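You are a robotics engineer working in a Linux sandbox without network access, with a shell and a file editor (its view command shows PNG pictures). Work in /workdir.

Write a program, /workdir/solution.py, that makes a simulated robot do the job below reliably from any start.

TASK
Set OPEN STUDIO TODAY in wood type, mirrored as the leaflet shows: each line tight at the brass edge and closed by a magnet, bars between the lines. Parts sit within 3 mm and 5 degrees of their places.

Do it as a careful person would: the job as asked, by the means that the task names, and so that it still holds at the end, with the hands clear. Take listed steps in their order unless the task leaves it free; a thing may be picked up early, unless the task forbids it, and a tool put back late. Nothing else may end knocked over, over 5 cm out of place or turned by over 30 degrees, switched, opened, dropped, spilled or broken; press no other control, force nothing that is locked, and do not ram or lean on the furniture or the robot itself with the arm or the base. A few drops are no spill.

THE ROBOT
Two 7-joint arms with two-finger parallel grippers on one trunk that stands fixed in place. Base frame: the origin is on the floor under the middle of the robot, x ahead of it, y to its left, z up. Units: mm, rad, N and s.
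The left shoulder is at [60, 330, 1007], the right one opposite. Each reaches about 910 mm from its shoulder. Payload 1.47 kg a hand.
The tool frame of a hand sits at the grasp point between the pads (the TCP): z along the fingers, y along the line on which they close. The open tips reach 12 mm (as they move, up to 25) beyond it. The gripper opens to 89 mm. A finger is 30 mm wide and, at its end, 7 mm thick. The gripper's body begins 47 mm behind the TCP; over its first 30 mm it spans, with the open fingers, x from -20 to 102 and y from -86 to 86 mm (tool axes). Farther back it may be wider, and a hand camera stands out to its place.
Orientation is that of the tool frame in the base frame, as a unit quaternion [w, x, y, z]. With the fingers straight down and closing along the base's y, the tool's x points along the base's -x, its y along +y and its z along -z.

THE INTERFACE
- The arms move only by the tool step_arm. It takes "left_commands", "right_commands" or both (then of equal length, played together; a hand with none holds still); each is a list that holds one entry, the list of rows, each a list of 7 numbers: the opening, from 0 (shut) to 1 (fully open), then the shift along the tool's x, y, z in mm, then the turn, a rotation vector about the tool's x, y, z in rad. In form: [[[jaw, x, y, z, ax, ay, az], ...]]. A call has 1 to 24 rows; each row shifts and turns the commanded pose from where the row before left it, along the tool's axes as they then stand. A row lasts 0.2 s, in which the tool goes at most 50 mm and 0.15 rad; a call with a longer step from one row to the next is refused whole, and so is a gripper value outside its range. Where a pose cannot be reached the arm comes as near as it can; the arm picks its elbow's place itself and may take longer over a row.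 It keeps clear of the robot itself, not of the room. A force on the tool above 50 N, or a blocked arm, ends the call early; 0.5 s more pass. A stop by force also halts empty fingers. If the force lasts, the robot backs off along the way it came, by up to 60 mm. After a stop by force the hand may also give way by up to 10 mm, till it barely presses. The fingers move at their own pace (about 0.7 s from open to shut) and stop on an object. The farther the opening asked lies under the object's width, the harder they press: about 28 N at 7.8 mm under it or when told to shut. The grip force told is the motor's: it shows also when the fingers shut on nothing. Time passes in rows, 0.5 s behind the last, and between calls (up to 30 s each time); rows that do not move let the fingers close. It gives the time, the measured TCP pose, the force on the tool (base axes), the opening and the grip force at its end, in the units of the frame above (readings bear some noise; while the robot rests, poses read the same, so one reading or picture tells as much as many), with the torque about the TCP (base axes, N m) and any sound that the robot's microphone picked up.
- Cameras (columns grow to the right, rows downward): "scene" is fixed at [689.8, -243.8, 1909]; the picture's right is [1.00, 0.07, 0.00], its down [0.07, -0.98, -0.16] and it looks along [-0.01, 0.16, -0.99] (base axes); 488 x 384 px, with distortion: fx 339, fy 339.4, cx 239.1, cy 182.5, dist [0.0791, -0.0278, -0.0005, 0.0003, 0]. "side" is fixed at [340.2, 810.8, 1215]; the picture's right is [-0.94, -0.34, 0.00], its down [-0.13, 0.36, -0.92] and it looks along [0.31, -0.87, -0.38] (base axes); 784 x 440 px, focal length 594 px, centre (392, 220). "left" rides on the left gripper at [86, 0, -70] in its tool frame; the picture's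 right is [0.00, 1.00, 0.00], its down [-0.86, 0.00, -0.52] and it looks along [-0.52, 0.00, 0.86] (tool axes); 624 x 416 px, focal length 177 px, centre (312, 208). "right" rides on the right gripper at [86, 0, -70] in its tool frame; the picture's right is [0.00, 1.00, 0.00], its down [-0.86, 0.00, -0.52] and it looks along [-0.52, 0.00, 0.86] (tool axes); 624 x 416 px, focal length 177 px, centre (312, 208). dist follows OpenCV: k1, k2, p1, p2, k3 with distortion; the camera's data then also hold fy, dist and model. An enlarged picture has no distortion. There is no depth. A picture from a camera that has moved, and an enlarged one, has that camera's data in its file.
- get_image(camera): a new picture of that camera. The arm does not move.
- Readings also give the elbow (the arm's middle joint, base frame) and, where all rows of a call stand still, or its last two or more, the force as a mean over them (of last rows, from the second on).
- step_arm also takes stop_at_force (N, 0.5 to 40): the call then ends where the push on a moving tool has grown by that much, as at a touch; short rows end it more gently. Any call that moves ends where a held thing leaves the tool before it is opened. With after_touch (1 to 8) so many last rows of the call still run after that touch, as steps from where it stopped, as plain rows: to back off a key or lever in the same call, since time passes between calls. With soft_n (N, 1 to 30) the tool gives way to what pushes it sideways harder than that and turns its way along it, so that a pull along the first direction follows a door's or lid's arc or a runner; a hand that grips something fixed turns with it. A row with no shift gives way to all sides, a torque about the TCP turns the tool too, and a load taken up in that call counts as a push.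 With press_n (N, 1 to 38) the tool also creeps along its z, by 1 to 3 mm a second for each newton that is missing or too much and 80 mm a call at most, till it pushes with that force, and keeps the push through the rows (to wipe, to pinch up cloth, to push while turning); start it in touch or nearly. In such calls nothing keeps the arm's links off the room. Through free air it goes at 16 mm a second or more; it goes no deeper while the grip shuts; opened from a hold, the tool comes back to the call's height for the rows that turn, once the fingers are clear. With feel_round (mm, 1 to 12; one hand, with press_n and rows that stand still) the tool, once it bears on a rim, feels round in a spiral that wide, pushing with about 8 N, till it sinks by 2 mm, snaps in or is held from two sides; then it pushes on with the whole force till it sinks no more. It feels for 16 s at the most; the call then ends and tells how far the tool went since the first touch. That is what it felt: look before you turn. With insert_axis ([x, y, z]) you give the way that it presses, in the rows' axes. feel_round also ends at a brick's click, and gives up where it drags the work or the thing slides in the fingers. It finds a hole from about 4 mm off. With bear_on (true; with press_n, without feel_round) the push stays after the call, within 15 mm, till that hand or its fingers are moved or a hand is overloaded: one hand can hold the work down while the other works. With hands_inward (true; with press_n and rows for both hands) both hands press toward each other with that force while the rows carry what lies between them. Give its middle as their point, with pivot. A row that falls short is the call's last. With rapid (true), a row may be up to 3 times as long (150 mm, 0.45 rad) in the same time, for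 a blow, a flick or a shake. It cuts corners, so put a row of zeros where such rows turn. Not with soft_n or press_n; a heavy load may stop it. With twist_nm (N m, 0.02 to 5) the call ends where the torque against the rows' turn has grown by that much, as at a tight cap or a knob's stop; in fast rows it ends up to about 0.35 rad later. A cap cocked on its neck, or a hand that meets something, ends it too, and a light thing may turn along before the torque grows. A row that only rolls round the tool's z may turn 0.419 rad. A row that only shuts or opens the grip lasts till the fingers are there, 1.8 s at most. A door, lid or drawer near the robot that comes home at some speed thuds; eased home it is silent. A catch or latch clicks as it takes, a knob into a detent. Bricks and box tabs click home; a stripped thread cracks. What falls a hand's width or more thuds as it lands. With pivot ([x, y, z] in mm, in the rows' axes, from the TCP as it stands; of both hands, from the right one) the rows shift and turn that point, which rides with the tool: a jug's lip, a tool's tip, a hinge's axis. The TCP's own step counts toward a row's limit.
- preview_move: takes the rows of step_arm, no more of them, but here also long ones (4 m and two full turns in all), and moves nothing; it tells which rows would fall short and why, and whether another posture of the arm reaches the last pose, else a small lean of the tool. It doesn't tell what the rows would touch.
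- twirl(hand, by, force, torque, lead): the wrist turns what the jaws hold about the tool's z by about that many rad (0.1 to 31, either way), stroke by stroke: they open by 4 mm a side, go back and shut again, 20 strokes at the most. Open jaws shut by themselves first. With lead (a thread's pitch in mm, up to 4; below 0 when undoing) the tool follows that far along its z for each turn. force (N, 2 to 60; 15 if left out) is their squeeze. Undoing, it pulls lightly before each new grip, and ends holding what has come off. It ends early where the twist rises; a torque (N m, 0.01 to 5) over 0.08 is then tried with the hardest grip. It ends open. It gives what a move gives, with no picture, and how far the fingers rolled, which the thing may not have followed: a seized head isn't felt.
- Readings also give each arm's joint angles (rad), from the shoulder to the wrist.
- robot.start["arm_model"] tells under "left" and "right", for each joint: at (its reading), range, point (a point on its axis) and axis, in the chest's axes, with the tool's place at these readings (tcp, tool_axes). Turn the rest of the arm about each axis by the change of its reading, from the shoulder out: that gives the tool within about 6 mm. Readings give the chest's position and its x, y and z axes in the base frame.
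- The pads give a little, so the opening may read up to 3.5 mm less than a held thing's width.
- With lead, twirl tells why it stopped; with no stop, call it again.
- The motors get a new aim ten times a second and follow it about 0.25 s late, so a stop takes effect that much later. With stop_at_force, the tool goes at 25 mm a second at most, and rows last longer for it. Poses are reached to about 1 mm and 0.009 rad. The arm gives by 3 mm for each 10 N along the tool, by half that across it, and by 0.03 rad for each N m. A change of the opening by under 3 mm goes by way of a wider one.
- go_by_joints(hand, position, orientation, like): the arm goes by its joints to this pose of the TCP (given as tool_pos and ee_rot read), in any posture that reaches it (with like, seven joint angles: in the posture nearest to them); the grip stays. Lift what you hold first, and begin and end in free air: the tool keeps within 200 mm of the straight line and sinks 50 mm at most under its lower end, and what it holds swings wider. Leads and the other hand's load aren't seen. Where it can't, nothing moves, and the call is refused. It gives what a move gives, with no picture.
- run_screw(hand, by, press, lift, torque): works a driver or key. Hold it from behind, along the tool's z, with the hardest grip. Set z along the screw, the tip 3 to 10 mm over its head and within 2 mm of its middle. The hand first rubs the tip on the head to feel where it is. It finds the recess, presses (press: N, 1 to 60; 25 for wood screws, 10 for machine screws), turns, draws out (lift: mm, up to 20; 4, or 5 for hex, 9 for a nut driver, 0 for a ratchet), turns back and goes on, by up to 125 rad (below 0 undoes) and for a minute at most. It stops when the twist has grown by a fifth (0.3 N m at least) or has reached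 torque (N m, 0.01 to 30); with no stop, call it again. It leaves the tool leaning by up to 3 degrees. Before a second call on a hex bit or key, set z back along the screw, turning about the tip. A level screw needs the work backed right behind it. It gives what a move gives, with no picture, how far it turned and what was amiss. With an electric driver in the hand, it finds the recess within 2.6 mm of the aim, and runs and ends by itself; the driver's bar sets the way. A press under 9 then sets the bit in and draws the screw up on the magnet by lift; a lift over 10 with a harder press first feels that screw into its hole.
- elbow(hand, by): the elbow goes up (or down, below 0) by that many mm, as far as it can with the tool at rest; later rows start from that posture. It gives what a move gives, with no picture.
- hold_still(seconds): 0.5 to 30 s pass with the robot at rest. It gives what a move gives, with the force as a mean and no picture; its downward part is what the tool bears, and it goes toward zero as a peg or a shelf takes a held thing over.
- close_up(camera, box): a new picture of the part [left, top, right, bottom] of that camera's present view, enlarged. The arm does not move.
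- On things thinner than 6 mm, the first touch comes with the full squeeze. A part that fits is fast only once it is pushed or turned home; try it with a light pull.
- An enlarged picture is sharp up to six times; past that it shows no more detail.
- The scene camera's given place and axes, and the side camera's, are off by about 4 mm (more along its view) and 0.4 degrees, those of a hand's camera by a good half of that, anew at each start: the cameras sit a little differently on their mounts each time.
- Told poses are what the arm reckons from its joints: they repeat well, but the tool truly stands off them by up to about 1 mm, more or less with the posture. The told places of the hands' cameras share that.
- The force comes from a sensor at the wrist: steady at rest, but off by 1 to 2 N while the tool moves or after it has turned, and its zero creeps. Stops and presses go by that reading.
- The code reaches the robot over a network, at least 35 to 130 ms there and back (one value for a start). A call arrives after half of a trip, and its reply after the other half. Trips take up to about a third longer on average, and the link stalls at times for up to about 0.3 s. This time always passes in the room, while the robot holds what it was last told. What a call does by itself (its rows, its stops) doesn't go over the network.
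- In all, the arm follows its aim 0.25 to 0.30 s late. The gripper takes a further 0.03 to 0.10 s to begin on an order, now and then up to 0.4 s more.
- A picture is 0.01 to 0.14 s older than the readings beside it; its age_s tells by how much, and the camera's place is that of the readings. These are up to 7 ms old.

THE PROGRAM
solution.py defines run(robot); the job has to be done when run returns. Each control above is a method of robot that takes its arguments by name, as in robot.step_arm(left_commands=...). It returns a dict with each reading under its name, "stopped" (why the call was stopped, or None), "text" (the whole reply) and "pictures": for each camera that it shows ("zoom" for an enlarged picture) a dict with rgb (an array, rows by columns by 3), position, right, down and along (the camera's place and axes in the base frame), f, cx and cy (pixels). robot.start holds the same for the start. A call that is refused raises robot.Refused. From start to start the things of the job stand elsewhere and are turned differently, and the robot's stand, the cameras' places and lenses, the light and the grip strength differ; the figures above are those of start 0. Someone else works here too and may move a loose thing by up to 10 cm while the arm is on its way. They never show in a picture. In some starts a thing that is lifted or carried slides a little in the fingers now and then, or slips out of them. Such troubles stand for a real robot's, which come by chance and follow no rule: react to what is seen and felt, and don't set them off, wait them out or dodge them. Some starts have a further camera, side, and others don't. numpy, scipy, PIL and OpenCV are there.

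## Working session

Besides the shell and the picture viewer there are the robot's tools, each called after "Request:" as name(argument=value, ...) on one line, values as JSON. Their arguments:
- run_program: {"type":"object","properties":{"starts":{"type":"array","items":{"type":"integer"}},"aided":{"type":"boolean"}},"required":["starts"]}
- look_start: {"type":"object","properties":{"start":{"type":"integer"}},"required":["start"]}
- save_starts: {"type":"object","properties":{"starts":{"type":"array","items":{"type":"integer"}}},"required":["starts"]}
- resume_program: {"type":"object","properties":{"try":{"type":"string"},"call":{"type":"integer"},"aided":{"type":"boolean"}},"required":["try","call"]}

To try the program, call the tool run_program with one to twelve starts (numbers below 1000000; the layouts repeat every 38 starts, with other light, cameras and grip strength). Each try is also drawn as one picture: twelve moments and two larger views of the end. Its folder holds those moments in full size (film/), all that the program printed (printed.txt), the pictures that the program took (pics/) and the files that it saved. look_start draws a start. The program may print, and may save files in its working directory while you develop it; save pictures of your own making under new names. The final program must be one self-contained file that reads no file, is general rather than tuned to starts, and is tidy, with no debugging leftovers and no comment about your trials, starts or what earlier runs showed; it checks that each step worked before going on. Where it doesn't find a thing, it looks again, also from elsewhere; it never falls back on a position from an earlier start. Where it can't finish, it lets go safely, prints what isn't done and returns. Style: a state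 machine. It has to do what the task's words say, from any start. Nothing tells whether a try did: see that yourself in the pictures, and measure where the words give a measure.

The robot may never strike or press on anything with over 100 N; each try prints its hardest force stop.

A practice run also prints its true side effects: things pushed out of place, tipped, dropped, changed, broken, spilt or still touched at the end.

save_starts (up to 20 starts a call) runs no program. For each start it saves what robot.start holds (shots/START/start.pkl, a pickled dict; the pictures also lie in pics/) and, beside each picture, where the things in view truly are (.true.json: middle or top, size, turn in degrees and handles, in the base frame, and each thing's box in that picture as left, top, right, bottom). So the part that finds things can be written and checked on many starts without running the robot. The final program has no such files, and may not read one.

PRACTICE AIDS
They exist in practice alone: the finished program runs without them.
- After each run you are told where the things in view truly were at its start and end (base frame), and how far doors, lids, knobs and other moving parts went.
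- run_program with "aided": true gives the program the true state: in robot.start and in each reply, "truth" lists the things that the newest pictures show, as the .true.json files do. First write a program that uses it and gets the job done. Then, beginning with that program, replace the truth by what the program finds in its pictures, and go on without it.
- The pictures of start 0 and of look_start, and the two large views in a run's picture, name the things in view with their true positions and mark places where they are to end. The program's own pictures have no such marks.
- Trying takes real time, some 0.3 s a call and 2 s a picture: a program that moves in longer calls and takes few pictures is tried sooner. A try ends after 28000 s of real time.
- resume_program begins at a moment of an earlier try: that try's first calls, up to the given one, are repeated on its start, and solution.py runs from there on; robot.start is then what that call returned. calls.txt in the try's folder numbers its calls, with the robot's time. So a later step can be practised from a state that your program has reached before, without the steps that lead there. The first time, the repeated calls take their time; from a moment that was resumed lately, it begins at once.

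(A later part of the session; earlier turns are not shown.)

```bash
cd /workdir; cat src/45_parts.py src/50_finding.py
```

```text
# --------------------------------------------------------------------------- the parts

class Kind:
    """The shape and looks of one kind of part: a box, with a raised letter on it if it is type."""

    edge_floor = 4.0

    def __init__(self, name, size, material, tint, outlines=(), foot=0.0, rounding=0.0):
        self.name, self.size, self.material, self.tint = name, np.array(size, float), material, tint
        self.low, self.high = -self.size / 2, self.size / 2
        self.outlines = [np.reshape(outline, (-1, 2)).astype(float) for outline in outlines]
        self.body_low, self.body_high = self.low + [0, 0, foot], self.high.copy()
        self.reversible = name in ("bar", "magnet", "O", "I", "N")
        if self.outlines:
            self.body_high[2] -= RELIEF
            sides = [(a, b) for outline in self.outlines for a, b in zip(outline, np.roll(outline, -1, 0))]
            points = [along(a, b, 1.3) for a, b in sides]
            tangents = np.vstack([np.tile((b - a) / np.linalg.norm(b - a), (len(p), 1))
                                  for (a, b), p in zip(sides, points)])
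            self.ink = Edges(*(np.pad(array, ((0, 0), (0, 1)))
                               for array in (np.vstack(points), tangents, tangents[:, ::-1] * [1, -1])))
        self.body = BoxOutline(self.body_low, self.body_high, max(1.3, self.size[1] / 50), 1.0, rounding)
        self.skin, self.skin_normals = self._skin(14)

    def _skin(self, count):
        """A grid of points on each face of the body, and their normals, as long as the faces are large."""
        ticks = [np.linspace(low + 1, high - 1, count) for low, high in zip(self.body_low, self.body_high)]
        faces = [(sign * np.eye(3)[k] * np.prod(np.delete(self.size, k)),
                  list(product(*ticks[:k], [bound[k]], *ticks[k + 1:])))
                 for k in range(3) for sign, bound in ((-1, self.body_low), (1, self.body_high))]
        return np.vstack([points for _, points in faces]), np.repeat([normal for normal, _ in faces], count ** 2, 0)

    def speckles(self, count):
        """A few points on each face, their normals, and which of them are ink or steel."""
        points, normals = self._skin(count)
        dark = (normals[:, 2] < 0) & (self.low[2] < self.body_low[2])
        for outline in self.outlines:
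            dark ^= (normals[:, 2] > 0) & [cv2.pointPolygonTest(np.float32(outline), p[:2], False) > 0 for p in points]
        points[dark, 2] = np.sign(normals[dark, 2]) * self.high[2]
        return points, normals, dark

    def box(self, T):
        return T, self.low, self.high

    def corners(self, T):
        return apply(T, corners(self.low, self.high))

    def shows_foot(self, eye):
        return self.low[2] < self.body_low[2] > eye[2]

    def outline(self, view, T):
        """The outline in pixels of the part's body at pose T in the camera's frame."""
        return cv2.convexHull(view.pixels(apply(T, self.body.corners)).astype(np.float32))[:, 0]

    def draw(self, view, T, canvas, origin=(0, 0), scale=1.0):
        """Paints 1 where the part shows its material and 2 where it shows ink or a steel foot."""
        def fixed(u):
            return np.round(((u - origin + 0.5) * scale - 0.5) * 16).astype(np.int32)

        cv2.fillConvexPoly(canvas, fixed(self.outline(view, T)), 1, shift=4)
        if self.shows_foot(inverse(T)[:3, 3]):
            foot = view.pixels(apply(T, corners(self.low, (*self.high[:2], self.body_low[2]))))
            cv2.fillConvexPoly(canvas, fixed(cv2.convexHull(np.float32(foot))[:, 0]), 2, shift=4)
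        if self.outlines and inverse(T)[2, 3] > self.body_high[2]:
            for z in np.linspace(self.body_high[2], self.high[2], 3):
                shapes = [view.pixels(apply(T, np.c_[o, np.full(len(o), z)])) for o in self.outlines]
                cv2.fillPoly(canvas, [fixed(shape) for shape in shapes], 2, shift=4)
        return canvas

    def edges(self, view, T, others):
        """The edges that show at pose T in the camera's frame; wood has no outline against wood or brass."""
        eye = inverse(T)[:3, 3]
        edges = self.body.seen_from(eye, self.shows_foot(eye))
        walls = walls_near((view.camera @ T)[:3, 3])
        keep = ~hidden(view.camera[:3, 3], apply(view.camera @ T, edges.points), walls)
        if self.material != "red":
            beyond = apply(view.camera @ T, eye + 1.4 * (edges.points - edges.inward - eye))
            keep &= ~hidden(view.camera[:3, 3], beyond, list(others) + walls[5::2])
        edges = Edges(*(array[keep] for array in edges))
        if not self.outlines or eye[2] <= self.body_high[2]:
            return edges
        ink = self.ink.points.copy()
        facing = ((eye - ink) * self.ink.inward).sum(1) > 0
        ink[:, 2] = np.where(facing, self.body_high[2], self.high[2])
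        edges = Edges(*map(np.vstack, zip(edges, (ink, self.ink.tangents, self.ink.inward))))
        canvas = self.draw(view, T, np.zeros(view.rgb.shape[:2], np.uint8))
        seen = apply(T, edges.points)
        u = view.pixels(seen)
        tangent = view.pixels(seen + 0.1 * edges.tangents @ T[:3, :3].T) - u
        normal = tangent[:, ::-1] * [1, -1] / np.maximum(np.linalg.norm(tangent, axis=1), 1e-9)[:, None]
        inward = view.pixels(seen + 0.1 * edges.inward @ T[:3, :3].T) - u
        normal *= np.sign((normal * inward).sum(1))[:, None] * max(2.0, 0.45 * view.f / T[2, 3])
        inside, outside = (np.clip(np.round(u + s * normal), 0, np.array(canvas.shape[::-1]) - 1).astype(int)
                           for s in (1, -1))
        keep = (canvas[inside[:, 1], inside[:, 0]] == 1) & (canvas[outside[:, 1], outside[:, 0]] != 1)
        return Edges(*(array[keep] for array in edges))


LETTERS = {name: Kind(name, (width, 40, 23), "wood", (1.0, 0.0, -0.75), outlines)
           for name, (width, *outlines) in TYPE.items()}
MAGNET = Kind("magnet", (24, 36, 22), "red", (1.0, -1.0, 0.0), foot=3.5, rounding=1.5)
BAR = Kind("bar", (18, 199, 12), "brown", (1.0, -0.4, -0.6), rounding=1.2)


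# --------------------------------------------------------------------------- finding parts

KINDS = {"wood": list(LETTERS.values()), "red": [MAGNET], "brown": [BAR]}
LEAST_AREA = {"wood": 130, "red": 70, "brown": 900}
PLAUSIBLE, SEEN, LIKELY, SURE = 0.42, 0.62, 0.72, 0.88
DEEP_SHADE = 0.4


class Part:
    """A part, where it was last seen, and how well it then matched the picture (0 to 1)."""

    def __init__(self, kind, T, match):
        self.kind, self.T, self.match = kind, T, match
        self.doubted = self.seen_from_sides = False

    @property
    def box(self):
        return self.kind.box(self.T)

    @property
    def place(self):
        return self.T[:3, 3]

    @property
    def upright(self):
        return self.T[2, 2] > 0.75

    def __str__(self):
        return "{} at ({:.0f}, {:.0f})".format(self.kind.name, *self.place[:2])


def in_chase(point):
    return bool(np.all(np.abs(point[:2]) < CHASE_OUTER))


def ground(point):
    """The height of what lies under a point: the chase's floor, the bed or the desk."""
    if in_chase(point):
        return 0.0
    return BED_Z if np.all(np.abs(point[:2]) < BED_HALF) else DESK_Z


def up_axis(T):
    """The axis of the frame T that points most nearly up, in that frame."""
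    k = np.abs(T[2, :3]).argmax()
    return np.eye(3)[k] * np.sign(T[2, k])


def tilt_of(T):
    """By how many degrees a part at T is off lying on one of its faces."""
    return np.degrees(np.arccos(min(1.0, np.abs(T[2, :3]).max())))


def levelled(T):
    """The orientation of T without its slight tilt."""
    up = T[:3, :3] @ up_axis(T)
    axis = np.cross(up, Z)
    return rotation(axis * np.arccos(min(up[2], 1.0)) / max(np.linalg.norm(axis), 1e-9)) @ T[:3, :3]


def slopes_at(spot):
    """The ways in which a part may lie at a spot, as (tilt, height under its middle): flat, or on the bed's edge."""
    slopes = [(np.eye(3), ground(spot))]
    for k in range(2):
        beyond = np.abs(spot[:2]) - BED_HALF
        if abs(beyond[k]) < 22 and beyond[1 - k] < 15:
            outward = np.eye(3)[k] * np.sign(spot[k])
            slopes.append((turn(np.cross(Z, outward), 17), BED_Z - 2))
    return slopes


def covered(view, boxes, margin=0.0):
    """The pixels of a view that the boxes cover."""
    canvas = np.zeros(view.rgb.shape[:2], np.uint8)
    back = inverse(view.camera)
    for T, low, high in boxes:
        seen = apply(back @ T, corners(np.subtract(low, margin), np.add(high, margin)))
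        if seen[:, 2].min() > 5:
            cv2.fillConvexPoly(canvas, cv2.convexHull(np.round(view.pixels(seen)).astype(np.int32)), 1)
    return canvas > 0


def blobs(view, mask, least_area):
    """The patches of a mask that cover at least so many square mm, as (spot on the press, pixels), largest first."""
    joined = cv2.morphologyEx(mask.astype(np.uint8), cv2.MORPH_CLOSE, np.ones((3, 3)))
    _, labels, stats, middles = cv2.connectedComponentsWithStats(joined)
    found = []
    for i in 1 + np.argsort(-stats[1:, cv2.CC_STAT_AREA]):
        if stats[i, cv2.CC_STAT_AREA] < 12:
            break
        spot = view.on_plane(middles[i], 6.0)
        if stats[i, cv2.CC_STAT_AREA] / view.scale_at(spot) ** 2 >= least_area:
            found.append((spot, labels == i))
    return found


def likeness(view, kind, T, others):
    """How well the colours on a part at T agree with the picture, and how much of the part shows."""
    eye = view.camera[:3, 3]
    weight = np.maximum(((apply(inverse(T), eye) - kind.skin) * kind.skin_normals).sum(1), 0)
    points, weight = apply(T, kind.skin[weight > 0]), weight[weight > 0] / weight.sum()
    u = view.project(points)
    shows = view.contains(u) & ~hidden(eye, points, view.finger_boxes() + walls_near(T[:3, 3]) + list(others))
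    columns, rows = np.round(u[shows]).astype(int).T
    drawn = kind.draw(view, inverse(view.camera) @ T, np.zeros(view.rgb.shape[:2], np.uint8))
    agreement = 1.0
    for label, agreeing, rim in ((1, view.mask(kind.material, DEEP_SHADE), 0.4), (2, ~view.mask(kind.material), 1.3)):
        size = 1 + 2 * max(1, round(rim * view.scale_at(T[:3, 3])))
        share = weight[shows] * cv2.erode(np.uint8(drawn == label), np.ones((size, size)))[rows, columns]
        agreement *= (share @ agreeing[rows, columns] + 0.01) / (share.sum() + 0.01)
    return agreement, weight[shows].sum()


def judged(views, kind, T, fit, others, poses=None):
    """A part at a fitted pose, with its match to the views; `poses` tells where each of them has it."""
    agreement, shown = np.array([likeness(view, kind, seen, others) for view, seen in zip(views, poses or [T])]).T
    enough = fit.count >= 20 and shown.max() > 0.25
    return Part(kind, T, fit.support * (agreement @ shown) / shown.sum() if enough else 0.0)


def flush(view, T, others):
    """A bar's pose T, slid along its length to where the picture has its ends."""
    ticks = np.arange(-260, 261)
    points = apply(T, ticks[:, None] * Y + BAR.high @ np.abs(up_axis(T)) * up_axis(T))
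    u = view.project(points)
    shows = view.contains(u) & ~hidden(view.camera[:3, 3], points, view.finger_boxes() + list(others))
    columns, rows = np.round(u[shows]).astype(int).T
    votes = np.zeros(len(ticks))
    votes[shows] = 2.0 * view.mask("brown", DEEP_SHADE)[rows, columns] - 1
    score = np.convolve(votes, np.ones(int(BAR.size[1])), "same") - 0.05 * np.abs(ticks) + 4 * (ticks == 0)
    return T @ pose(p=ticks[score.argmax()] * Y)


def slid(view, kind, T, others, reaches):
    """A part fitted to a view from a guess T, whose height and tilt are kept."""
    def moved(x):
        return shifted(pose(rotation(x[3:]) @ T[:3, :3], T[:3, 3]), x[:3])

    back = inverse(view.camera)
    fit = fit_edges(kind, [view], lambda x, _: back @ moved(x), (3, 3, 0.03, 0, 0, 0.1), reaches, others)
    return judged([view], kind, moved(fit.x), fit, others)


def flat_height(kind, T):
    """The height of a part's middle if it lies flat on the ground near the pose T."""
    heights = {ground(T[:3, 3] + shift) + kind.high @ np.abs(up_axis(T)) for shift in (3 * X, -3 * X, 3 * Y, -3 * Y)}
    return min(heights, key=lambda z: abs(z - T[2, 3]))


def refined(view, kind, T, others=(), reach=8.0):
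    """A part fitted to a view from a guess T; if it seems to stand flat, it is fitted as standing flat."""
    T = flush(view, T, others) if kind is BAR else T
    reaches = [r for r in (8.0, 5.0, 3.5, 2.5) if r <= min(reach, kind.size.max() / 7)]
    T, _ = fit_pose(kind, [view], T, (6, 6, 6, 0.12, 0.12, 0.2), reaches + [2.0, 1.5], others)
    T, fit = fit_pose(kind, [view], T, (4, 4, 4, 0.15, 0.15, 0.15), (1.5, 1.0, 0.7), others)
    best = judged([view], kind, T, fit, others)
    eye, points, height = view.camera[:3, 3], kind.corners(T), flat_height(kind, T)
    if best.match < 0.3:
        return best
    sunk = min(map(ground, points)) - points[:, 2].min()
    best.match *= np.clip(1.4 - 0.1 * sunk, 0.3, 1.0)
    if tilt_of(T) < 25 and T[2, 3] - height < 0.05 * np.linalg.norm(eye - T[:3, 3]):
        place = eye + (T[:3, 3] - eye) * (height - eye[2]) / (T[2, 3] - eye[2])
        flat = slid(view, kind, pose(levelled(T), place), others, (2.0, 1.5, 1.0, 0.7))
        alike, impossible = degrees_between(flat.T, T) < 5, sunk > 1 and in_chase(T[:3, 3])
        if alike and impossible:
            flat.match = max(flat.match, best.match - 0.1)
        if flat.match > best.match - (0.25 if impossible else 0.1 if alike else 0.03):
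            return flat
    return best


def misfit(view, kind, T, others):
    """How far, on average, the edges of a part that is fitted near the pose T stay off the picture's."""
    T = inverse(view.camera) @ fit_pose(kind, [view], T, (1, 1, 1, 0.02, 0.02, 0.02), (0.7, 0.6, 0.6), others)[0]
    _, _, scale, offsets, strength = edge_profiles(view, T, visible_edges(kind, view, T, others), kind.tint, 0.7)
    offset = nearest_edges(offsets, strength, kind.edge_floor)[0] / scale
    return np.minimum(np.abs(offset - np.median(offset)), 0.4).mean()


def right_way_up(view, part, others):
    """The part, turned round if it is an S and fits better so: its head is only slightly smaller than its foot."""
    if part and part.kind is LETTERS["S"] and part.upright and part.match >= SEEN:
        turned = part.T @ pose(turn(Z, 180))
        if misfit(view, part.kind, turned, others) < misfit(view, part.kind, part.T, others) - 0.01:
            part.T = turned
    return part


def seen_again(view, part, others):
    """A known part fitted to a new view; a height and tilt that were seen from the sides are kept."""
    if part.seen_from_sides:
        return slid(view, part.kind, part.T, others, (3.5, 2.5, 2.0, 1.5, 1.0, 0.7))
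    return right_way_up(view, refined(view, part.kind, part.T, others), others)


def triangulated(views, kind, T, others):
    """A part fitted to views from several sides, from a guess T."""
    T, _ = fit_pose(kind, views, T, (4, 4, 4, 0.2, 0.2, 0.2), (3.5, 2.5, 2.0, 1.5, 1.5, 1.2), others)
    seen = {id(view): inverse(view.camera) @ T for view in views}
    fit = fit_across(kind, views, lambda x, view: seen[id(view)] @ twist(x), (2, 2, 2, 0.1, 0.1, 0.1),
                     POSTURE_SPREAD, (2.5, 2.0, 1.5, 1.0, 0.7), others)
    poses = [view.camera @ twist(x) @ seen[id(view)] @ twist(fit.x[0]) for view, x in zip(views, fit.x[1:])]
    part = judged(views, kind, T @ twist(fit.x[0]), fit, others, poses)
    height = flat_height(kind, part.T)
    if tilt_of(part.T) < 4 and abs(part.place[2] - height) < 2:
        part.T = pose(levelled(part.T), (*part.place[:2], height))
    part.seen_from_sides = True
    return part


def held_part(view, kind, T, others):
    """A part fitted between the fingers from a guess T.

    A shadow may pass for an edge, so the fit is also tried a little to both sides. The part counts as swung
    in the fingers only if that fits clearly better; a magnet's outline does not tell.
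    """
    view.opening += 5
    T = flush(view, T, others) if kind is BAR else T
    closing = np.abs(np.round(view.tool[:3, 1] @ T[:3, :3]))

    def fitted(guess, swing, reaches):
        spread = np.r_[5 - 4 * closing, 0.01 + swing * closing]
        return judged([view], kind, *fit_pose(kind, [view], guess, spread, reaches, others), others)

    best, swung = (fitted(T, swing, (5, 3.5, 2.5, 1.5, 1, 0.7, 0.5)) for swing in (0.004, 0.15))
    for guess in [shifted(best.T, shift * view.tool[:3, 0]) for shift in (-1.8, 1.8)]:
        nudged = fitted(guess, 0.004, (1, 1, 0.7, 0.5))
        best = nudged if nudged.match > best.match + 0.08 else best
    return swung if kind is not MAGNET and swung.match > best.match + 0.04 else best


def upright_guesses(view, kinds, spot, blob, unknown):
    """The poses at which drawings of the kinds, standing upright and turned every way, best cover a blob."""
    radius = max(np.linalg.norm(kind.high) for kind in kinds)
    scale = min(1.0, 30 / radius / view.scale_at(spot))
    rows, columns = np.nonzero(blob)
    half = int(radius * view.scale_at(spot) * scale * 1.3) + 3
    border = 1.7 * half / scale
    origin = np.array([columns.min(), rows.min()]) - border
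    size = ((np.array([np.ptp(columns), np.ptp(rows)]) + 2 * border) * scale).astype(int) + 1
    evidence = 0.5 * view.mask(kinds[0].material) + 0.5 * view.mask(kinds[0].material, 0.6)
    evidence = cv2.GaussianBlur(np.float32(np.where(unknown, 0.5, evidence)), (0, 0), 0.4 / scale)
    warp = np.c_[scale * np.eye(2), (0.5 - origin) * scale - 0.5]
    evidence = cv2.warpAffine(evidence, warp, tuple(size), borderValue=0.5)
    ticks = [origin[k] + (np.arange(size[k] - 2 * half) + half + 0.5) / scale - 0.5 for k in (0, 1)]
    back, middle = inverse(view.camera), view.project(spot)
    corner = middle - (half + 0.5) / scale + 0.5
    weights = np.float32([0.0, 2.0, -1.2, -0.5])
    guesses = []
    for kind, (tilt, floor) in product(kinds, slopes_at(spot)):
        z, scores = floor + kind.high[2], []
        for yaw in range(0, 180 if kind.reversible else 360, 10):
            R = tilt @ turn(Z, yaw)
            drawn = kind.draw(view, back @ pose(R, view.on_plane(middle, z)),
                              np.zeros((2 * half + 1,) * 2, np.uint8), corner, scale)
            drawn[(cv2.dilate(drawn, np.ones((5, 5))) > 0) & (drawn == 0)] = 3
            _, score, _, (i, j) = cv2.minMaxLoc(cv2.matchTemplate(evidence, weights[drawn], cv2.TM_CCORR))
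            scores.append((score - np.sum(drawn == 1), kind, pose(R, view.on_plane((ticks[0][i], ticks[1][j]), z))))
        guesses += [guess for k, guess in enumerate(scores)
                    if guess[0] >= max(scores[k - 1][0], scores[k + 1 - len(scores)][0])]
    guesses.sort(key=lambda guess: -guess[0])
    return [guess[1:] for guess in guesses[:3 + len(kinds) // 2 + len(slopes_at(spot))]]


def bar_guesses(view, spot, blob):
    """Poses of a bar along a blob, lying on the ground or on other things."""
    pixels = np.argwhere(blob)[::3, ::-1]
    for rise in (0.0, WALL_HEIGHT, 2 * WALL_HEIGHT):
        points = view.on_plane(pixels, ground(spot) + BAR.high[2] + rise)
        way = np.linalg.eigh(np.cov(points.T))[1][:, 2]
        yield BAR, pose(turn(Z, heading(way) + 90), points.mean(0))


class BarLine:
    """The line near a spot along which the long patches of several views cross."""

    def __init__(self, views, spot, fresh, others):
        self.view, self.others = views[0], others
        planes = [(0.02 * Z, spot)]
        for view, mask in zip(views, fresh):
            blob = next((blob for seed, blob in blobs(view, mask, 600) if np.linalg.norm(seed - spot) < 90), None)
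            if blob is not None:
                rays = view.on_plane(np.argwhere(blob)[::3, ::-1], spot[2]) - view.camera[:3, 3]
                planes.append((np.linalg.eigh(rays.T @ rays)[1][:, 0], view.camera[:3, 3]))
        normals, points = map(np.array, zip(*planes))
        self.way = np.linalg.eigh(normals.T @ normals)[1][:, 0]
        self.place = spot + np.linalg.lstsq(normals, (normals * (points - spot)).sum(1), rcond=None)[0] @ (
            np.eye(3) - np.outer(self.way, self.way))

    def guesses(self, _):
        """Poses of a bar along the line, rolled every way."""
        slope = np.degrees(np.arcsin(self.way[2]))
        R = turn(Z, heading(self.way) - 90) @ turn(X, slope)
        return [flush(self.view, pose(R @ turn(Y, roll), self.place), self.others) for roll in (0, 90, 45, -45)]


class Hull:
    """The space round a spot, in cells; each tells for each view how its pixel speaks for a part's face being there."""

    CELL, SHAPE = 2.0, np.array([50, 50, 42])

    def __init__(self, views, material, spot, fresh, others, terrain):
        self.spot, self.corner = spot, np.r_[spot[:2] - self.CELL * self.SHAPE[:2] / 2, DESK_Z - 6]
        cells = self.corner + self.CELL * (np.argwhere(np.ones(self.SHAPE)) + 0.5)
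        self.solid = np.float32(cells[:, 2] < terrain.heights(cells, 0) - 2.5)
        self.eyes = np.array([view.camera[:3, 3] for view in views])
        self.votes = np.zeros((2, len(cells), len(views)), np.float32)
        for k, view in enumerate(views):
            u = view.project(cells)
            shows = view.contains(u) & ~hidden(self.eyes[k], cells, view.finger_boxes() + walls_near(spot) + others)
            columns, rows = np.round(u[shows]).astype(int).T
            self.votes[0, shows, k] = (np.float32(fresh[k]) - ~view.mask(material, DEEP_SHADE))[rows, columns]
            self.votes[1, shows, k] = 0.2 - view.mask(material)[rows, columns]
        self.votes = self.votes.reshape(-1, len(views))

    def scores(self, speckles, R, p):
        """How well a part agrees with the views at each of many orientations R and places p."""
        points, normals, dark = speckles
        cells = ((points @ R.transpose(0, 2, 1) + (p - self.corner)[:, None]) / self.CELL).astype(int)
        cells = np.ravel_multi_index(np.moveaxis(cells, -1, 0), self.SHAPE, mode="clip")
        sight = self.eyes - p[:, None]
        facing = np.maximum(normals @ (sight / np.linalg.norm(sight, axis=-1, keepdims=True) @ R).transpose(0, 2, 1), 0)
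        return (facing * self.votes[cells + dark * len(self.solid)]).sum((1, 2)) - 3000 * self.solid[cells].sum(1)

    def guesses(self, kind):
        """The poses, however tilted or raised, that agree best: found by climbing from many random ones."""
        random, speckles = np.random.default_rng(0), kind.speckles(6)
        R = Rotation.random(4000, random).as_matrix()
        rise = random.uniform(ground(self.spot) + 5, 42, (len(R), 1))
        p = self.spot + (self.eyes[0] - self.spot) * (rise - self.spot[2]) / (self.eyes[0, 2] - self.spot[2])
        p += random.normal(0, 6, p.shape) * [1, 1, 0]
        scores = self.scores(speckles, R, p)
        for count, stride in zip((80, 70, 60, 50, 40, 35, 30, 25, 20, 20), (5, 4, 4, 3, 3, 2, 2, 1.5, 1, 1)):
            best = np.argsort(-scores)[:count]
            steps = random.normal(0, stride, (count, 24, 6)) * np.sign(np.arange(24))[:, None]
            R = Rotation.from_rotvec(0.06 * steps[..., 3:].reshape(-1, 3)).as_matrix() @ np.repeat(R[best], 24, 0)
            p = (p[best, None] + 0.6 * steps[..., :3]).reshape(-1, 3)
            scores = self.scores(speckles, R, p)
            best = scores.reshape(count, 24).argmax(1) + 24 * np.arange(count)
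            R, p, scores = R[best], p[best], scores[best]
        chosen = []
        for T in (pose(R[k], p[k]) for k in np.argsort(-scores)):
            if all(degrees_between(T, other) > 15 or distance(T, other) > 5 for other in chosen):
                chosen.append(T)
        return chosen[:5] + variants(kind, chosen[0])


def variants(kind, T):
    """The other poses at which a part's body fills about the same room as at T."""
    middle = pose(p=(kind.body_low + kind.body_high) / 2)
    return [T @ middle @ pose(turn(Z, flip) @ turn(Y, roll)) @ inverse(middle)
            for flip, roll in product((0, 180), (0, 90, 180, 270))][1:]


def is_plain(part):
    """Whether one view is enough to tell how a part lies."""
    return part is not None and part.match >= SURE and (tilt_of(part.T) < 1 or not in_chase(part.place))


def best_of(parts, least):
    """The part that matches best, if any matches well enough."""
    return max((part for part in parts if part.match >= least), key=lambda part: part.match, default=None)


def leaflet_boxes(view):
    """Steps that enclose the leaflet, which leans back from its foot behind the bed."""
    xs, ys = np.arange(BED_HALF[0] + 2, 260.0, 2), np.arange(-600.0, 600.0, 2)
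    paper = view.plan(np.uint8(view.mask("paper")), pose(p=DESK_Z * Z), xs, ys)
    paper = cv2.morphologyEx(paper, cv2.MORPH_CLOSE, np.ones((5, 5)))
    count, labels, stats, _ = cv2.connectedComponentsWithStats(paper)
    if count < 2 or stats[1:, cv2.CC_STAT_WIDTH].max() < 100:
        return []
    rows, columns = np.nonzero(labels == 1 + stats[1:, cv2.CC_STAT_WIDTH].argmax())
    foot = xs[int(np.percentile(rows, 0.5))]
    span = ys[columns[xs[rows] < foot + 16]]
    return [(np.eye(4), (foot + back - 2, span.min() - 4, DESK_Z), (foot + back + 10, span.max() + 4, DESK_Z + rise))
            for back in range(0, 200, 10) for rise in [min(LEAFLET_SLOPE * (back + 10), LEAFLET_HEIGHT)]]
```

```bash
cd /workdir; cat src/60_arm.py; cat dev/ed.py; cat dev/lib.py; cat dev/t22.py; cat dev/lg.sh; dev/lg.sh 024_start66 95 160
```

```text
# --------------------------------------------------------------------------- the arms

def tip_reach(opening):
    """How far the finger tips reach beyond the TCP."""
    return float(np.interp(opening, *TIP_REACH))


SEEN_HAND_BOXES = 7


def hand_boxes(opening):
    """The hand as boxes (low corner, high corner) in the tool's frame; its camera sees the first few."""
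    inner, tip = opening / 2, tip_reach(opening)
    sided = [((-PAD_HALF_WIDTH, inner, tip - 46), (PAD_HALF_WIDTH, inner + PAD_THICKNESS, tip)),
             ((-8, inner, tip - 50), (8, inner + 15, tip - 3)),
             ((-15, inner, -60), (15, max(inner + 32, 60), tip - 48))]
    boxes = sided + [((lo[0], -hi[1], lo[2]), (hi[0], -lo[1], hi[2])) for lo, hi in sided]
    return boxes + [((-21, -62, -100), (21, 62, -46)), ((-15, -86, -90), (15, 86, -52)),
                    ((-38, -62, -150), (38, 62, -95)), ((20, -22, -110), (104, 22, -47)),
                    ((-48, -48, -290), (48, 48, -150))]


def tool_down(yaw, lean=0.0):
    """Fingers down and the camera toward `yaw`; a positive lean swings the tips toward the camera's side."""
    return turn(Z, yaw) @ turn(X, 180) @ turn(Y, lean)


class Arm:
    """One arm: its commanded pose, its newest readings and its camera, in the press's frame once that is known."""

    def __init__(self, robot, side):
        self.robot, self.side = robot, side
        self.base = np.eye(4)
        self.lens = Lens()
        self.jaw = 1.0
        self.read(robot.start)
        self.aim = self.tool

    def adopt(self, T):
        """Reckons all poses in the frame T from now on."""
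        self.base, self.aim, self.tool = (inverse(T) @ old for old in (self.base, self.aim, self.tool))

    @property
    def shoulder(self):
        return apply(self.base, SHOULDERS[self.side])

    @property
    def rest_pose(self):
        outward = np.sign(SHOULDERS[self.side][1])
        return self.base @ pose(tool_down(70 * outward), SHOULDERS[self.side] + [290, 170 * outward, 30])

    @property
    def resting(self):
        return distance(self.tool, self.rest_pose) < 40

    def read(self, reply):
        w, x, y, z = reply[self.side + "_ee_rot"]
        self.tool = self.base @ pose(Rotation.from_quat([x, y, z, w]).as_matrix(), reply[self.side + "_tool_pos"])
        self.force = self.base[:3, :3] @ reply[self.side + "_ft_force"]
        self.opening = float(reply[self.side + "_grip_width"])
        self.joints = reply[self.side + "_joint angles"]
        self.stopped, self.fell_short = reply["stopped"], "out of reach" in reply["text"]
        open("steps.txt", "a").write("%d %s %s %s %s %s | %s\n" % (CALLS[0], self.side, (inverse(self.base) @ self.tool)[:3, 3].round(1), self.joints, self.force.round(1), self.opening, " / ".join(l for l in reply["text"].splitlines() if not l.startswith(("left_", "right_", "chest", "time")))))  # DBG

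    def slack(self, T):
        """How much farther (mm) the arm could stretch at the tool pose T."""
        v = T[:3, 3] - WRIST_BACK * T[:3, 2] - self.shoulder
        axial = v @ T[:3, 2]
        return ARM_SPAN - np.hypot(np.sqrt(max(v @ v - axial ** 2, 0)) - WRIST_ASIDE, axial)

    def strain(self, T):
        """How awkward the tool pose T is for the arm: 0 if it is easy, infinite if it is out of reach."""
        wrist = apply(inverse(self.base), T[:3, 3] - WRIST_BACK * T[:3, 2])
        spare = np.array([self.slack(T) - 6, np.hypot(*(wrist - SHOULDERS[self.side])[:2]) - 195,
                          wrist[0] - 170, 166 - abs(self.roll(T))])
        across = max(0.0, -wrist[1] * np.sign(SHOULDERS[self.side][1])) / max(wrist[0], 1.0)
        return np.inf if spare.min() < 0 else np.maximum(1 - spare / 25, 0).sum() + 4 * across ** 2

    def roll(self, T):
        """The camera's side against the way out from the shoulder; the wrist's stops lie near 180."""
        return wrapped(self._split(T)[1] - self._bearing(T))

    def _bearing(self, T):
        return heading(T[:3, 3] - WRIST_BACK * T[:3, 2] - self.shoulder)

    @staticmethod
    def _split(T):
        """The tool's orientation as a swing (a level rotation vector) after a yaw with the fingers down."""
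        axis = np.cross(-Z, T[:3, 2])
        sine = np.linalg.norm(axis)
        swing = axis * (np.arctan2(sine, -T[2, 2]) / sine if sine > 1e-9 else 1.0)
        return swing, heading(rotation(-swing) @ T[:3, 0])

    def path(self, A, B, step, turn_step=0.125):
        """Poses from A to B on a straight line, rolling the way that avoids the wrist's stops."""
        (swing_a, yaw_a), (swing_b, yaw_b) = self._split(A), self._split(B)
        change = wrapped(yaw_b - yaw_a)
        if abs(change) > 12:
            roll_a = self.roll(A) if degrees_between(A, self.aim) > 1 else self._wrist_roll()
            wanted = self.roll(B) - roll_a + wrapped(self._bearing(B) - self._bearing(A))
            change += 360 * round((wanted - change) / 360)
        angle = np.hypot(np.radians(change), np.linalg.norm(swing_b - swing_a))
        n = int(max(1, np.ceil(distance(A, B) / step), np.ceil(angle / turn_step)))
        return [pose(rotation(swing_a + t * (swing_b - swing_a)) @ tool_down(yaw_a + t * change),
                     A[:3, 3] + t * (B[:3, 3] - A[:3, 3])) for t in np.arange(1, n + 1) / n]

    def _wrist_roll(self):
        """The present roll, counted on past 180 where the last joint has gone that way."""
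        roll = self.roll(self.aim)
        by_joint = np.degrees(self.joints[6]) * (1 if self.side == "left" else -1)
        return roll + 360 * round((by_joint - roll) / 360)

    def _commands(self, poses):
        steps = [inverse(a) @ b for a, b in zip(poses, poses[1:])]
        rows = [[self.jaw, *step[:3, 3].tolist(), *rotation_vector(step[:3, :3]).tolist()] for step in steps]
        return {self.side + "_commands": [rows]}

    def can_follow(self, *stops):
        """Whether the arm, as it stands, would get through all the stops."""
        poses = [self.aim]
        for stop in stops:
            if differ(poses[-1], stop):
                poses += self.path(poses[-1], stop, 500, 0.9)
        try:
            text = self.robot.preview_move(**self._commands(poses[:25]))["text"] if poses[1:] else ""
        except self.robot.Refused:
            log("  preview refused")  # DBG
            return False
        log("  preview", text[:230], self.joints) if "fall short" in text else 0  # DBG
        return "fall short" not in text

    def play(self, poses, **guard):
        """Runs through the poses; False if the arm was stopped or fell short."""
        for i in range(0, len(poses), 24):
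            chunk = [self.aim] + poses[i:i + 24]
            self.read(self.robot.step_arm(**self._commands(chunk), **guard))
            self.aim = chunk[-1]
            if self.stopped or self.fell_short or distance(self.aim, self.tool) > 25:
                log("  halt:", self.stopped, (self.tool - self.aim)[:3, 3].round(1), round(degrees_between(self.aim, self.tool), 1), self.joints, round(self.slack(self.aim)), round(self.roll(self.aim))) if "stop_at_force" not in guard or "as was asked" not in str(self.stopped) else 0  # DBG
                self.aim = self._stopping_place(chunk)
                return False
        return True

    def _stopping_place(self, chunk):
        """The commanded pose after a stop: on the rows' line, as far along as the tool got."""
        best = self.tool
        if self.stopped and "line" in self.stopped:
            gap = np.inf
            for a, b in zip(chunk, chunk[1:]):
                way = b[:3, 3] - a[:3, 3]
                t = np.clip((self.tool[:3, 3] - a[:3, 3]) @ way / max(way @ way, 1e-9), 0, 1)
                swing = rotation(t * rotation_vector(a[:3, :3].T @ b[:3, :3]))
                place = pose(a[:3, :3] @ swing, a[:3, 3] + t * way)
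                if distance(place, self.tool) < gap:
                    best, gap = place, distance(place, self.tool)
        return best

    def move(self, *stops, step=40.0, rest=2, trim=0.8, **guard):
        """Goes through the stops in turn, with a row's pause between them, then rests for some rows."""
        poses, here = [], self.aim
        for stop in stops:
            if differ(here, stop):
                poses += self.path(here, stop, step) + [stop]
                here = stop
        arrived = self.play(poses[:-1] + [here] * rest, **guard)
        if arrived and rest:
            self.trim(trim)
        return arrived

    def trim(self, share):
        """Takes a share of the gap to the free-standing tool as an error of the aim, which later moves make up for."""
        if np.linalg.norm(self.force) < 3:
            gap = inverse(self.aim) @ self.tool
            self.aim = self.aim @ pose(rotation(0.7 * share * rotation_vector(gap[:3, :3])), share * gap[:3, 3])

    def swing_to_rest(self, posture):
        """Goes to the rest pose by the joints, into the posture nearest to the given one; False if that is refused."""
        rest = inverse(self.base) @ self.rest_pose
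        x, y, z, w = Rotation.from_matrix(rest[:3, :3]).as_quat().tolist()
        try:
            self.read(self.robot.go_by_joints(hand=self.side, position=rest[:3, 3].tolist(), orientation=[w, x, y, z],
                                              like=list(posture)))
        except self.robot.Refused:
            log("  swing refused", self.side, self.joints)  # DBG
            return False
        self.aim = self.tool
        log("  swung", self.side, self.joints)  # DBG
        return self.resting

    def feel(self, T, force, step=2.0):
        """Creeps toward T; True if something was touched on the way."""
        return not self.move(T, step=step, rest=0, stop_at_force=force)

    def open_on_the_way(self, opening):
        self.jaw = float(np.clip(opening / FULL_OPENING, 0, 1))

    def set_opening(self, opening):
        self.open_on_the_way(opening)
        self.play([self.aim] * 3)

    def wide_view(self):
        return View(self.robot.get_image(camera=self.side)["pictures"][self.side], self)

    def scene_view(self):
        """A close-up of the middle of the scene camera's picture."""
        size = np.array(self.robot.start["pictures"]["scene"]["rgb"].shape[1::-1])
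        box = [round(v) for v in (*(0.2 * size), *(0.8 * size))]
        return View(self.robot.close_up(camera="scene", box=box)["pictures"]["zoom"], self)

    def view_of(self, points, margin=10.0):
        """A close-up that shows the points, with a margin in mm round them."""
        seen = apply(inverse(self.tool @ CAMERA_IN_TOOL @ self.lens.offset), np.atleast_2d(points))
        depth = np.maximum(seen[:, 2:], 20.0)
        u, border = seen[:, :2] / depth * self.f + self.size / 2, margin * self.f / depth
        low, high = np.maximum((u - border).min(0), 0), np.minimum((u + border).max(0), self.size)
        half = self.size / 2 * np.clip(((high - low) / self.size).max(), 1 / 6, 1)
        middle = np.clip((low + high) / 2, half, self.size - half)
        box = [int(round(v)) for v in (*(middle - half), *(middle + half))]
        return View(self.robot.close_up(camera=self.side, box=box)["pictures"]["zoom"], self)

    @property
    def f(self):
        return self.robot.start["pictures"][self.side]["f"]

    @property
    def size(self):
        return np.array(self.robot.start["pictures"][self.side]["rgb"].shape[1::-1], float)
import glob
def sub(a,b):
    fs=[f for f in glob.glob('/workdir/src/*.py') if a in open(f).read()]
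    assert len(fs)==1,(a,fs)
    s=open(fs[0]).read(); assert s.count(a)==1,(a,s.count(a)); open(fs[0],'w').write(s.replace(a,b))
def between(a,b,new):
    fs=[f for f in glob.glob('/workdir/src/*.py') if a in open(f).read()]
    assert len(fs)==1,(a,fs)
    s=open(fs[0]).read(); assert s.count(a)==1,(a,s.count(a)); i=s.index(a); j=s.index(b,i+len(a)) if b else len(s); open(fs[0],'w').write(s[:i]+new+s[j:])
import glob,pickle,sys,os
sys.path.insert(0,'/workdir/dev')
for f in sorted(glob.glob('/workdir/src/*.py')): exec(compile(open(f).read(),f,'exec'))
from mont import mont
def mkview(d,lens):
    v=View.__new__(View); v.__dict__.update(d); v.rgb=np.asarray(d['rgb'],np.float32); v.lens=lens; v._smooth=None; v._masks={}; return v
def overlay(v,model,T,blockers=(),im=None,col=(0,255,0)):
    im=v.rgb.astype(np.uint8).copy() if im is None else im
    e=visible_edges(model,v,inverse(v.camera)@T,blockers)
    for u in v.project(apply(T,e.points)): cv2.circle(im,(int(u[0]*16),int(u[1]*16)),14,col,-1,cv2.LINE_AA,4)
    return im
np.set_printoptions(suppress=True,linewidth=170,precision=3)
def load_collect(path):
    D=pickle.load(open(path,'rb')); L={'left':Lens(),'right':Lens()}; TT={}
    for side in L:
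        V=[mkview(e[2],L[side]) for e in D['log'] if e[0]=='cal' and e[1]==side]
        T=D['T'].copy(); T[2,3]=762
        balance_white(V,T)
        T,fit=calibrate_lens(V,T); TT[side]=T
        print(side,fit.x[:3],fit.x[3:6]*1000,T[:3,3],heading(T[:3,0]).round(3),round(fit.support,2),fit.count,L[side].gain)
        for v in V:
            T2,f=fit_pose(CHASE,[v],T,(2,2,2,0,0,.01),(1,.7,.5)); print('   ',f.x[:3],np.degrees(f.x[5]).round(3),round(f.support,2))
    return D,L,TT
import json
def picview(path,opening=89,lens=None,base=np.eye(4)):
    j=json.load(open(path.replace('.png','.json'))); j['rgb']=cv2.imread(path)[...,::-1]
    class A: pass
    a=A(); a.base=base; a.opening=opening; a.lens=lens or Lens(); a.tool=np.eye(4)
    v=View.__new__(View); v.rgb=j['rgb'].astype(np.float32); v.f=j['f']; v.centre=np.array([j['cx'],j['cy']])-.5
    u,_,w=np.linalg.svd(np.c_[j['right'],j['down'],j['along']]); v.told=base@pose(u@w,j['position'])
    v.tool=v.told@inverse(CAMERA_IN_TOOL); v.opening=opening; v.lens=a.lens; v._smooth=None; v._masks={}
    return v
def runviews(run):
    """views of a debug run: list of (call number, view, parts)"""
    run=glob.glob(f'/workdir/runs/{run:03d}_*')[0] if isinstance(run,int) else run
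    fs=sorted((f for f in glob.glob(run+'/pics/*.png') if not os.path.basename(f).startswith('000')),key=lambda f:int(os.path.basename(f).split('_')[0]))
    out={}
    with open(run+'/views.pkl','rb') as f:
        nums=[int(l.split()[0]) for l in open(run+'/calls.txt') if l.split()[-1] in('close_up','get_image')]
        for num,path in zip(nums[-len(fs):],fs):
            try: m=pickle.load(f)
            except EOFError: break
            out[num]=(path,m)
    return out
ALLK={k.name:k for ks in KINDS.values() for k in ks}
def getview(R,n):
    path,m=R[n]; L=Lens(); L.offset,L.gain=m['offset'],m['gain']
    v=mkview(dict(rgb=cv2.imread(path)[...,::-1],f=m['f'],centre=m['centre'],told=m['told'],tool=m['tool'],opening=m['opening']),L)
    return v,[Part(ALLK[k],T,1) for k,T in m['parts']]
def near(parts,p): return [q.box for q in parts if q is not p and np.linalg.norm(q.place-p.place)<45+p.kind.high.max()+q.kind.high.max()]
def diag(v,kind,T,others=(),gamma=.7):
    im=(255*(v.rgb/255)**gamma).astype(np.uint8).copy(); Tc=inverse(v.camera)@T
    e=visible_edges(kind,v,Tc,others)
    u,n,sc,off,st=edge_profiles(v,Tc,e,kind.tint,0.7); o,clear=nearest_edges(off,st,kind.edge_floor)
    close=clear&(np.abs(o)<np.maximum(.45*sc,1.2))
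    for a,c,k in zip(u,close,clear): cv2.circle(im,(int(a[0]*16),int(a[1]*16)),22,(0,255,0) if c else (255,255,0) if k else (255,0,255),-1,cv2.LINE_AA,4)
    return im
exec(open('dev/lib.py').read())
R=runviews('/workdir/runs/024_start66')
globals()['note']=lambda p,m,s,*a: print('  ->',p,p and (round(p.match,2),p.place.round(1),p.T[2,:3].round(2),round(heading(p.T[:3,1]))),a)
ims=[]
for ns in ([127,139,244,288],[165,139,244,190],[127,232,336],[168,275,288,139],[127,244]):
    ns=[max(k for k in R if k<=n) for n in ns]
    vs=[getview(R,n)[0] for n in ns]; parts=getview(R,127)[1]
    print(ns,[v.camera[:3,3].round().tolist() for v in vs])
    J=Compositor.__new__(Compositor); J.parts=parts; J.leaflet=[]; J.surveys=0; J.slots=leaflet_order()
    spot=np.array([-20,33,6.])
    b=BarLine(vs,spot,[J.fresh(v,'brown',parts) for v in vs],J.boxes_near(spot)); print('  line',b.place.round(1),b.way.round(3))
    p=J.make_out(vs,'brown',spot,None)
    if p and len(ims)<8: ims+=[cv2.resize(diag(v,BAR,p.T,J.boxes_near(spot)),None,fx=.7,fy=.7,interpolation=cv2.INTER_AREA) for v in vs]
mont(ims,4,'pics/a.png')
#!/bin/bash
# lg.sh RUN from to
awk -v a=$2 -v b=$3 '$1>=a && $1<=b' /workdir/runs/$1/log.txt | grep -v "  above\|  anchor\|measured.*True\|  shut\|  lowered.*False\|  pushed" | cut -d' ' -f1,3- | sed 's/  */ /g' | cut -c1-${W:-130}
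99 185 a bar <- bar at (-1, 147) left cost 6.2 gap 2.5 to [-29. 0. 6.] lean 10 skew 0 w 18.0 [0. 0. 1.]
105 195 hover 1.0 [-0.2 -0.1 -1.1] 0.1 z 0.9
105 196 a bar <- bar at (-1, 147) left cost 6.6 gap 2.5 to [-29. 0. 6.] lean 20 skew 0 w 18.0 [0. 0. 1.]
108 199 hover 0.96 [-0.1 -0. 1.1] 0.1 z 2.0
114 210 halt: stopped in row 15 (left hand): the held thing left the tool; the commanded pose is now the measured one [ 3.8 25.2 9
115 211 None [-25. 23. 79.]
124 221 nothing brown [-18. 38. 6.] 1 
127 223 nothing brown [-20. 33. 6.] 1 
131 227 nothing brown [-19. 40. 6.] 1 
132 228 found A at (-66, -201) 1.0 z 7.5 yaw -134 [ 0. -0. 1.] 1 
133 230 found T at (183, -19) 1.0 z -0.5 yaw 102 [0. 0. 1.] 1 
134 232 found D at (13, 192) 1.0 z 7.5 yaw 123 [ 0. -0. 1.] 1 
135 236 found D at (-102, 188) 1.0 z 7.5 yaw 80 [0. 0. 1.] 1 
139 240 nothing brown [-18. 33. 6.] 1 
140 241 found magnet at (81, 392) 1.0 z -1.0 yaw 86 [0. 0. 1.] 1 
141 242 found Y at (23, 377) 0.9 z -0.5 yaw 71 [-0. -0. 1.] 1 
142 245 found O at (49, 298) 1.0 z 7.5 yaw 55 [0. 0. 1.] 1 
143 246 found O at (-7, 279) 0.99 z 7.5 yaw 169 [-0. 0. 1.] 1 
144 248 found E at (-47, 399) 0.99 z -0.5 yaw -119 [-0. -0. 1.] 1 
153 259 found magnet at (72, -321) 1.0 z 7.0 yaw 90 [-0. 0. 1.] 1 
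154 260 found magnet at (0, -320) 0.99 z 7.0 yaw 90 [ 0. -0. 1.] 1 
155 261 found P at (151, -336) 0.99 z -0.5 yaw 74 [-0. -0. 1.] 1 
156 263 found U at (60, -263) 1.0 z 7.5 yaw 36 [-0. 0. 1.] 1 
157 265 found I at (89, -395) 0.92 z -0.5 yaw 126 [-0. -0. 1.] 1 
158 267 found N at (-93, -369) 0.98 z 3.9 yaw 166 [ 0.07 -0.28 0.96] 1 
```

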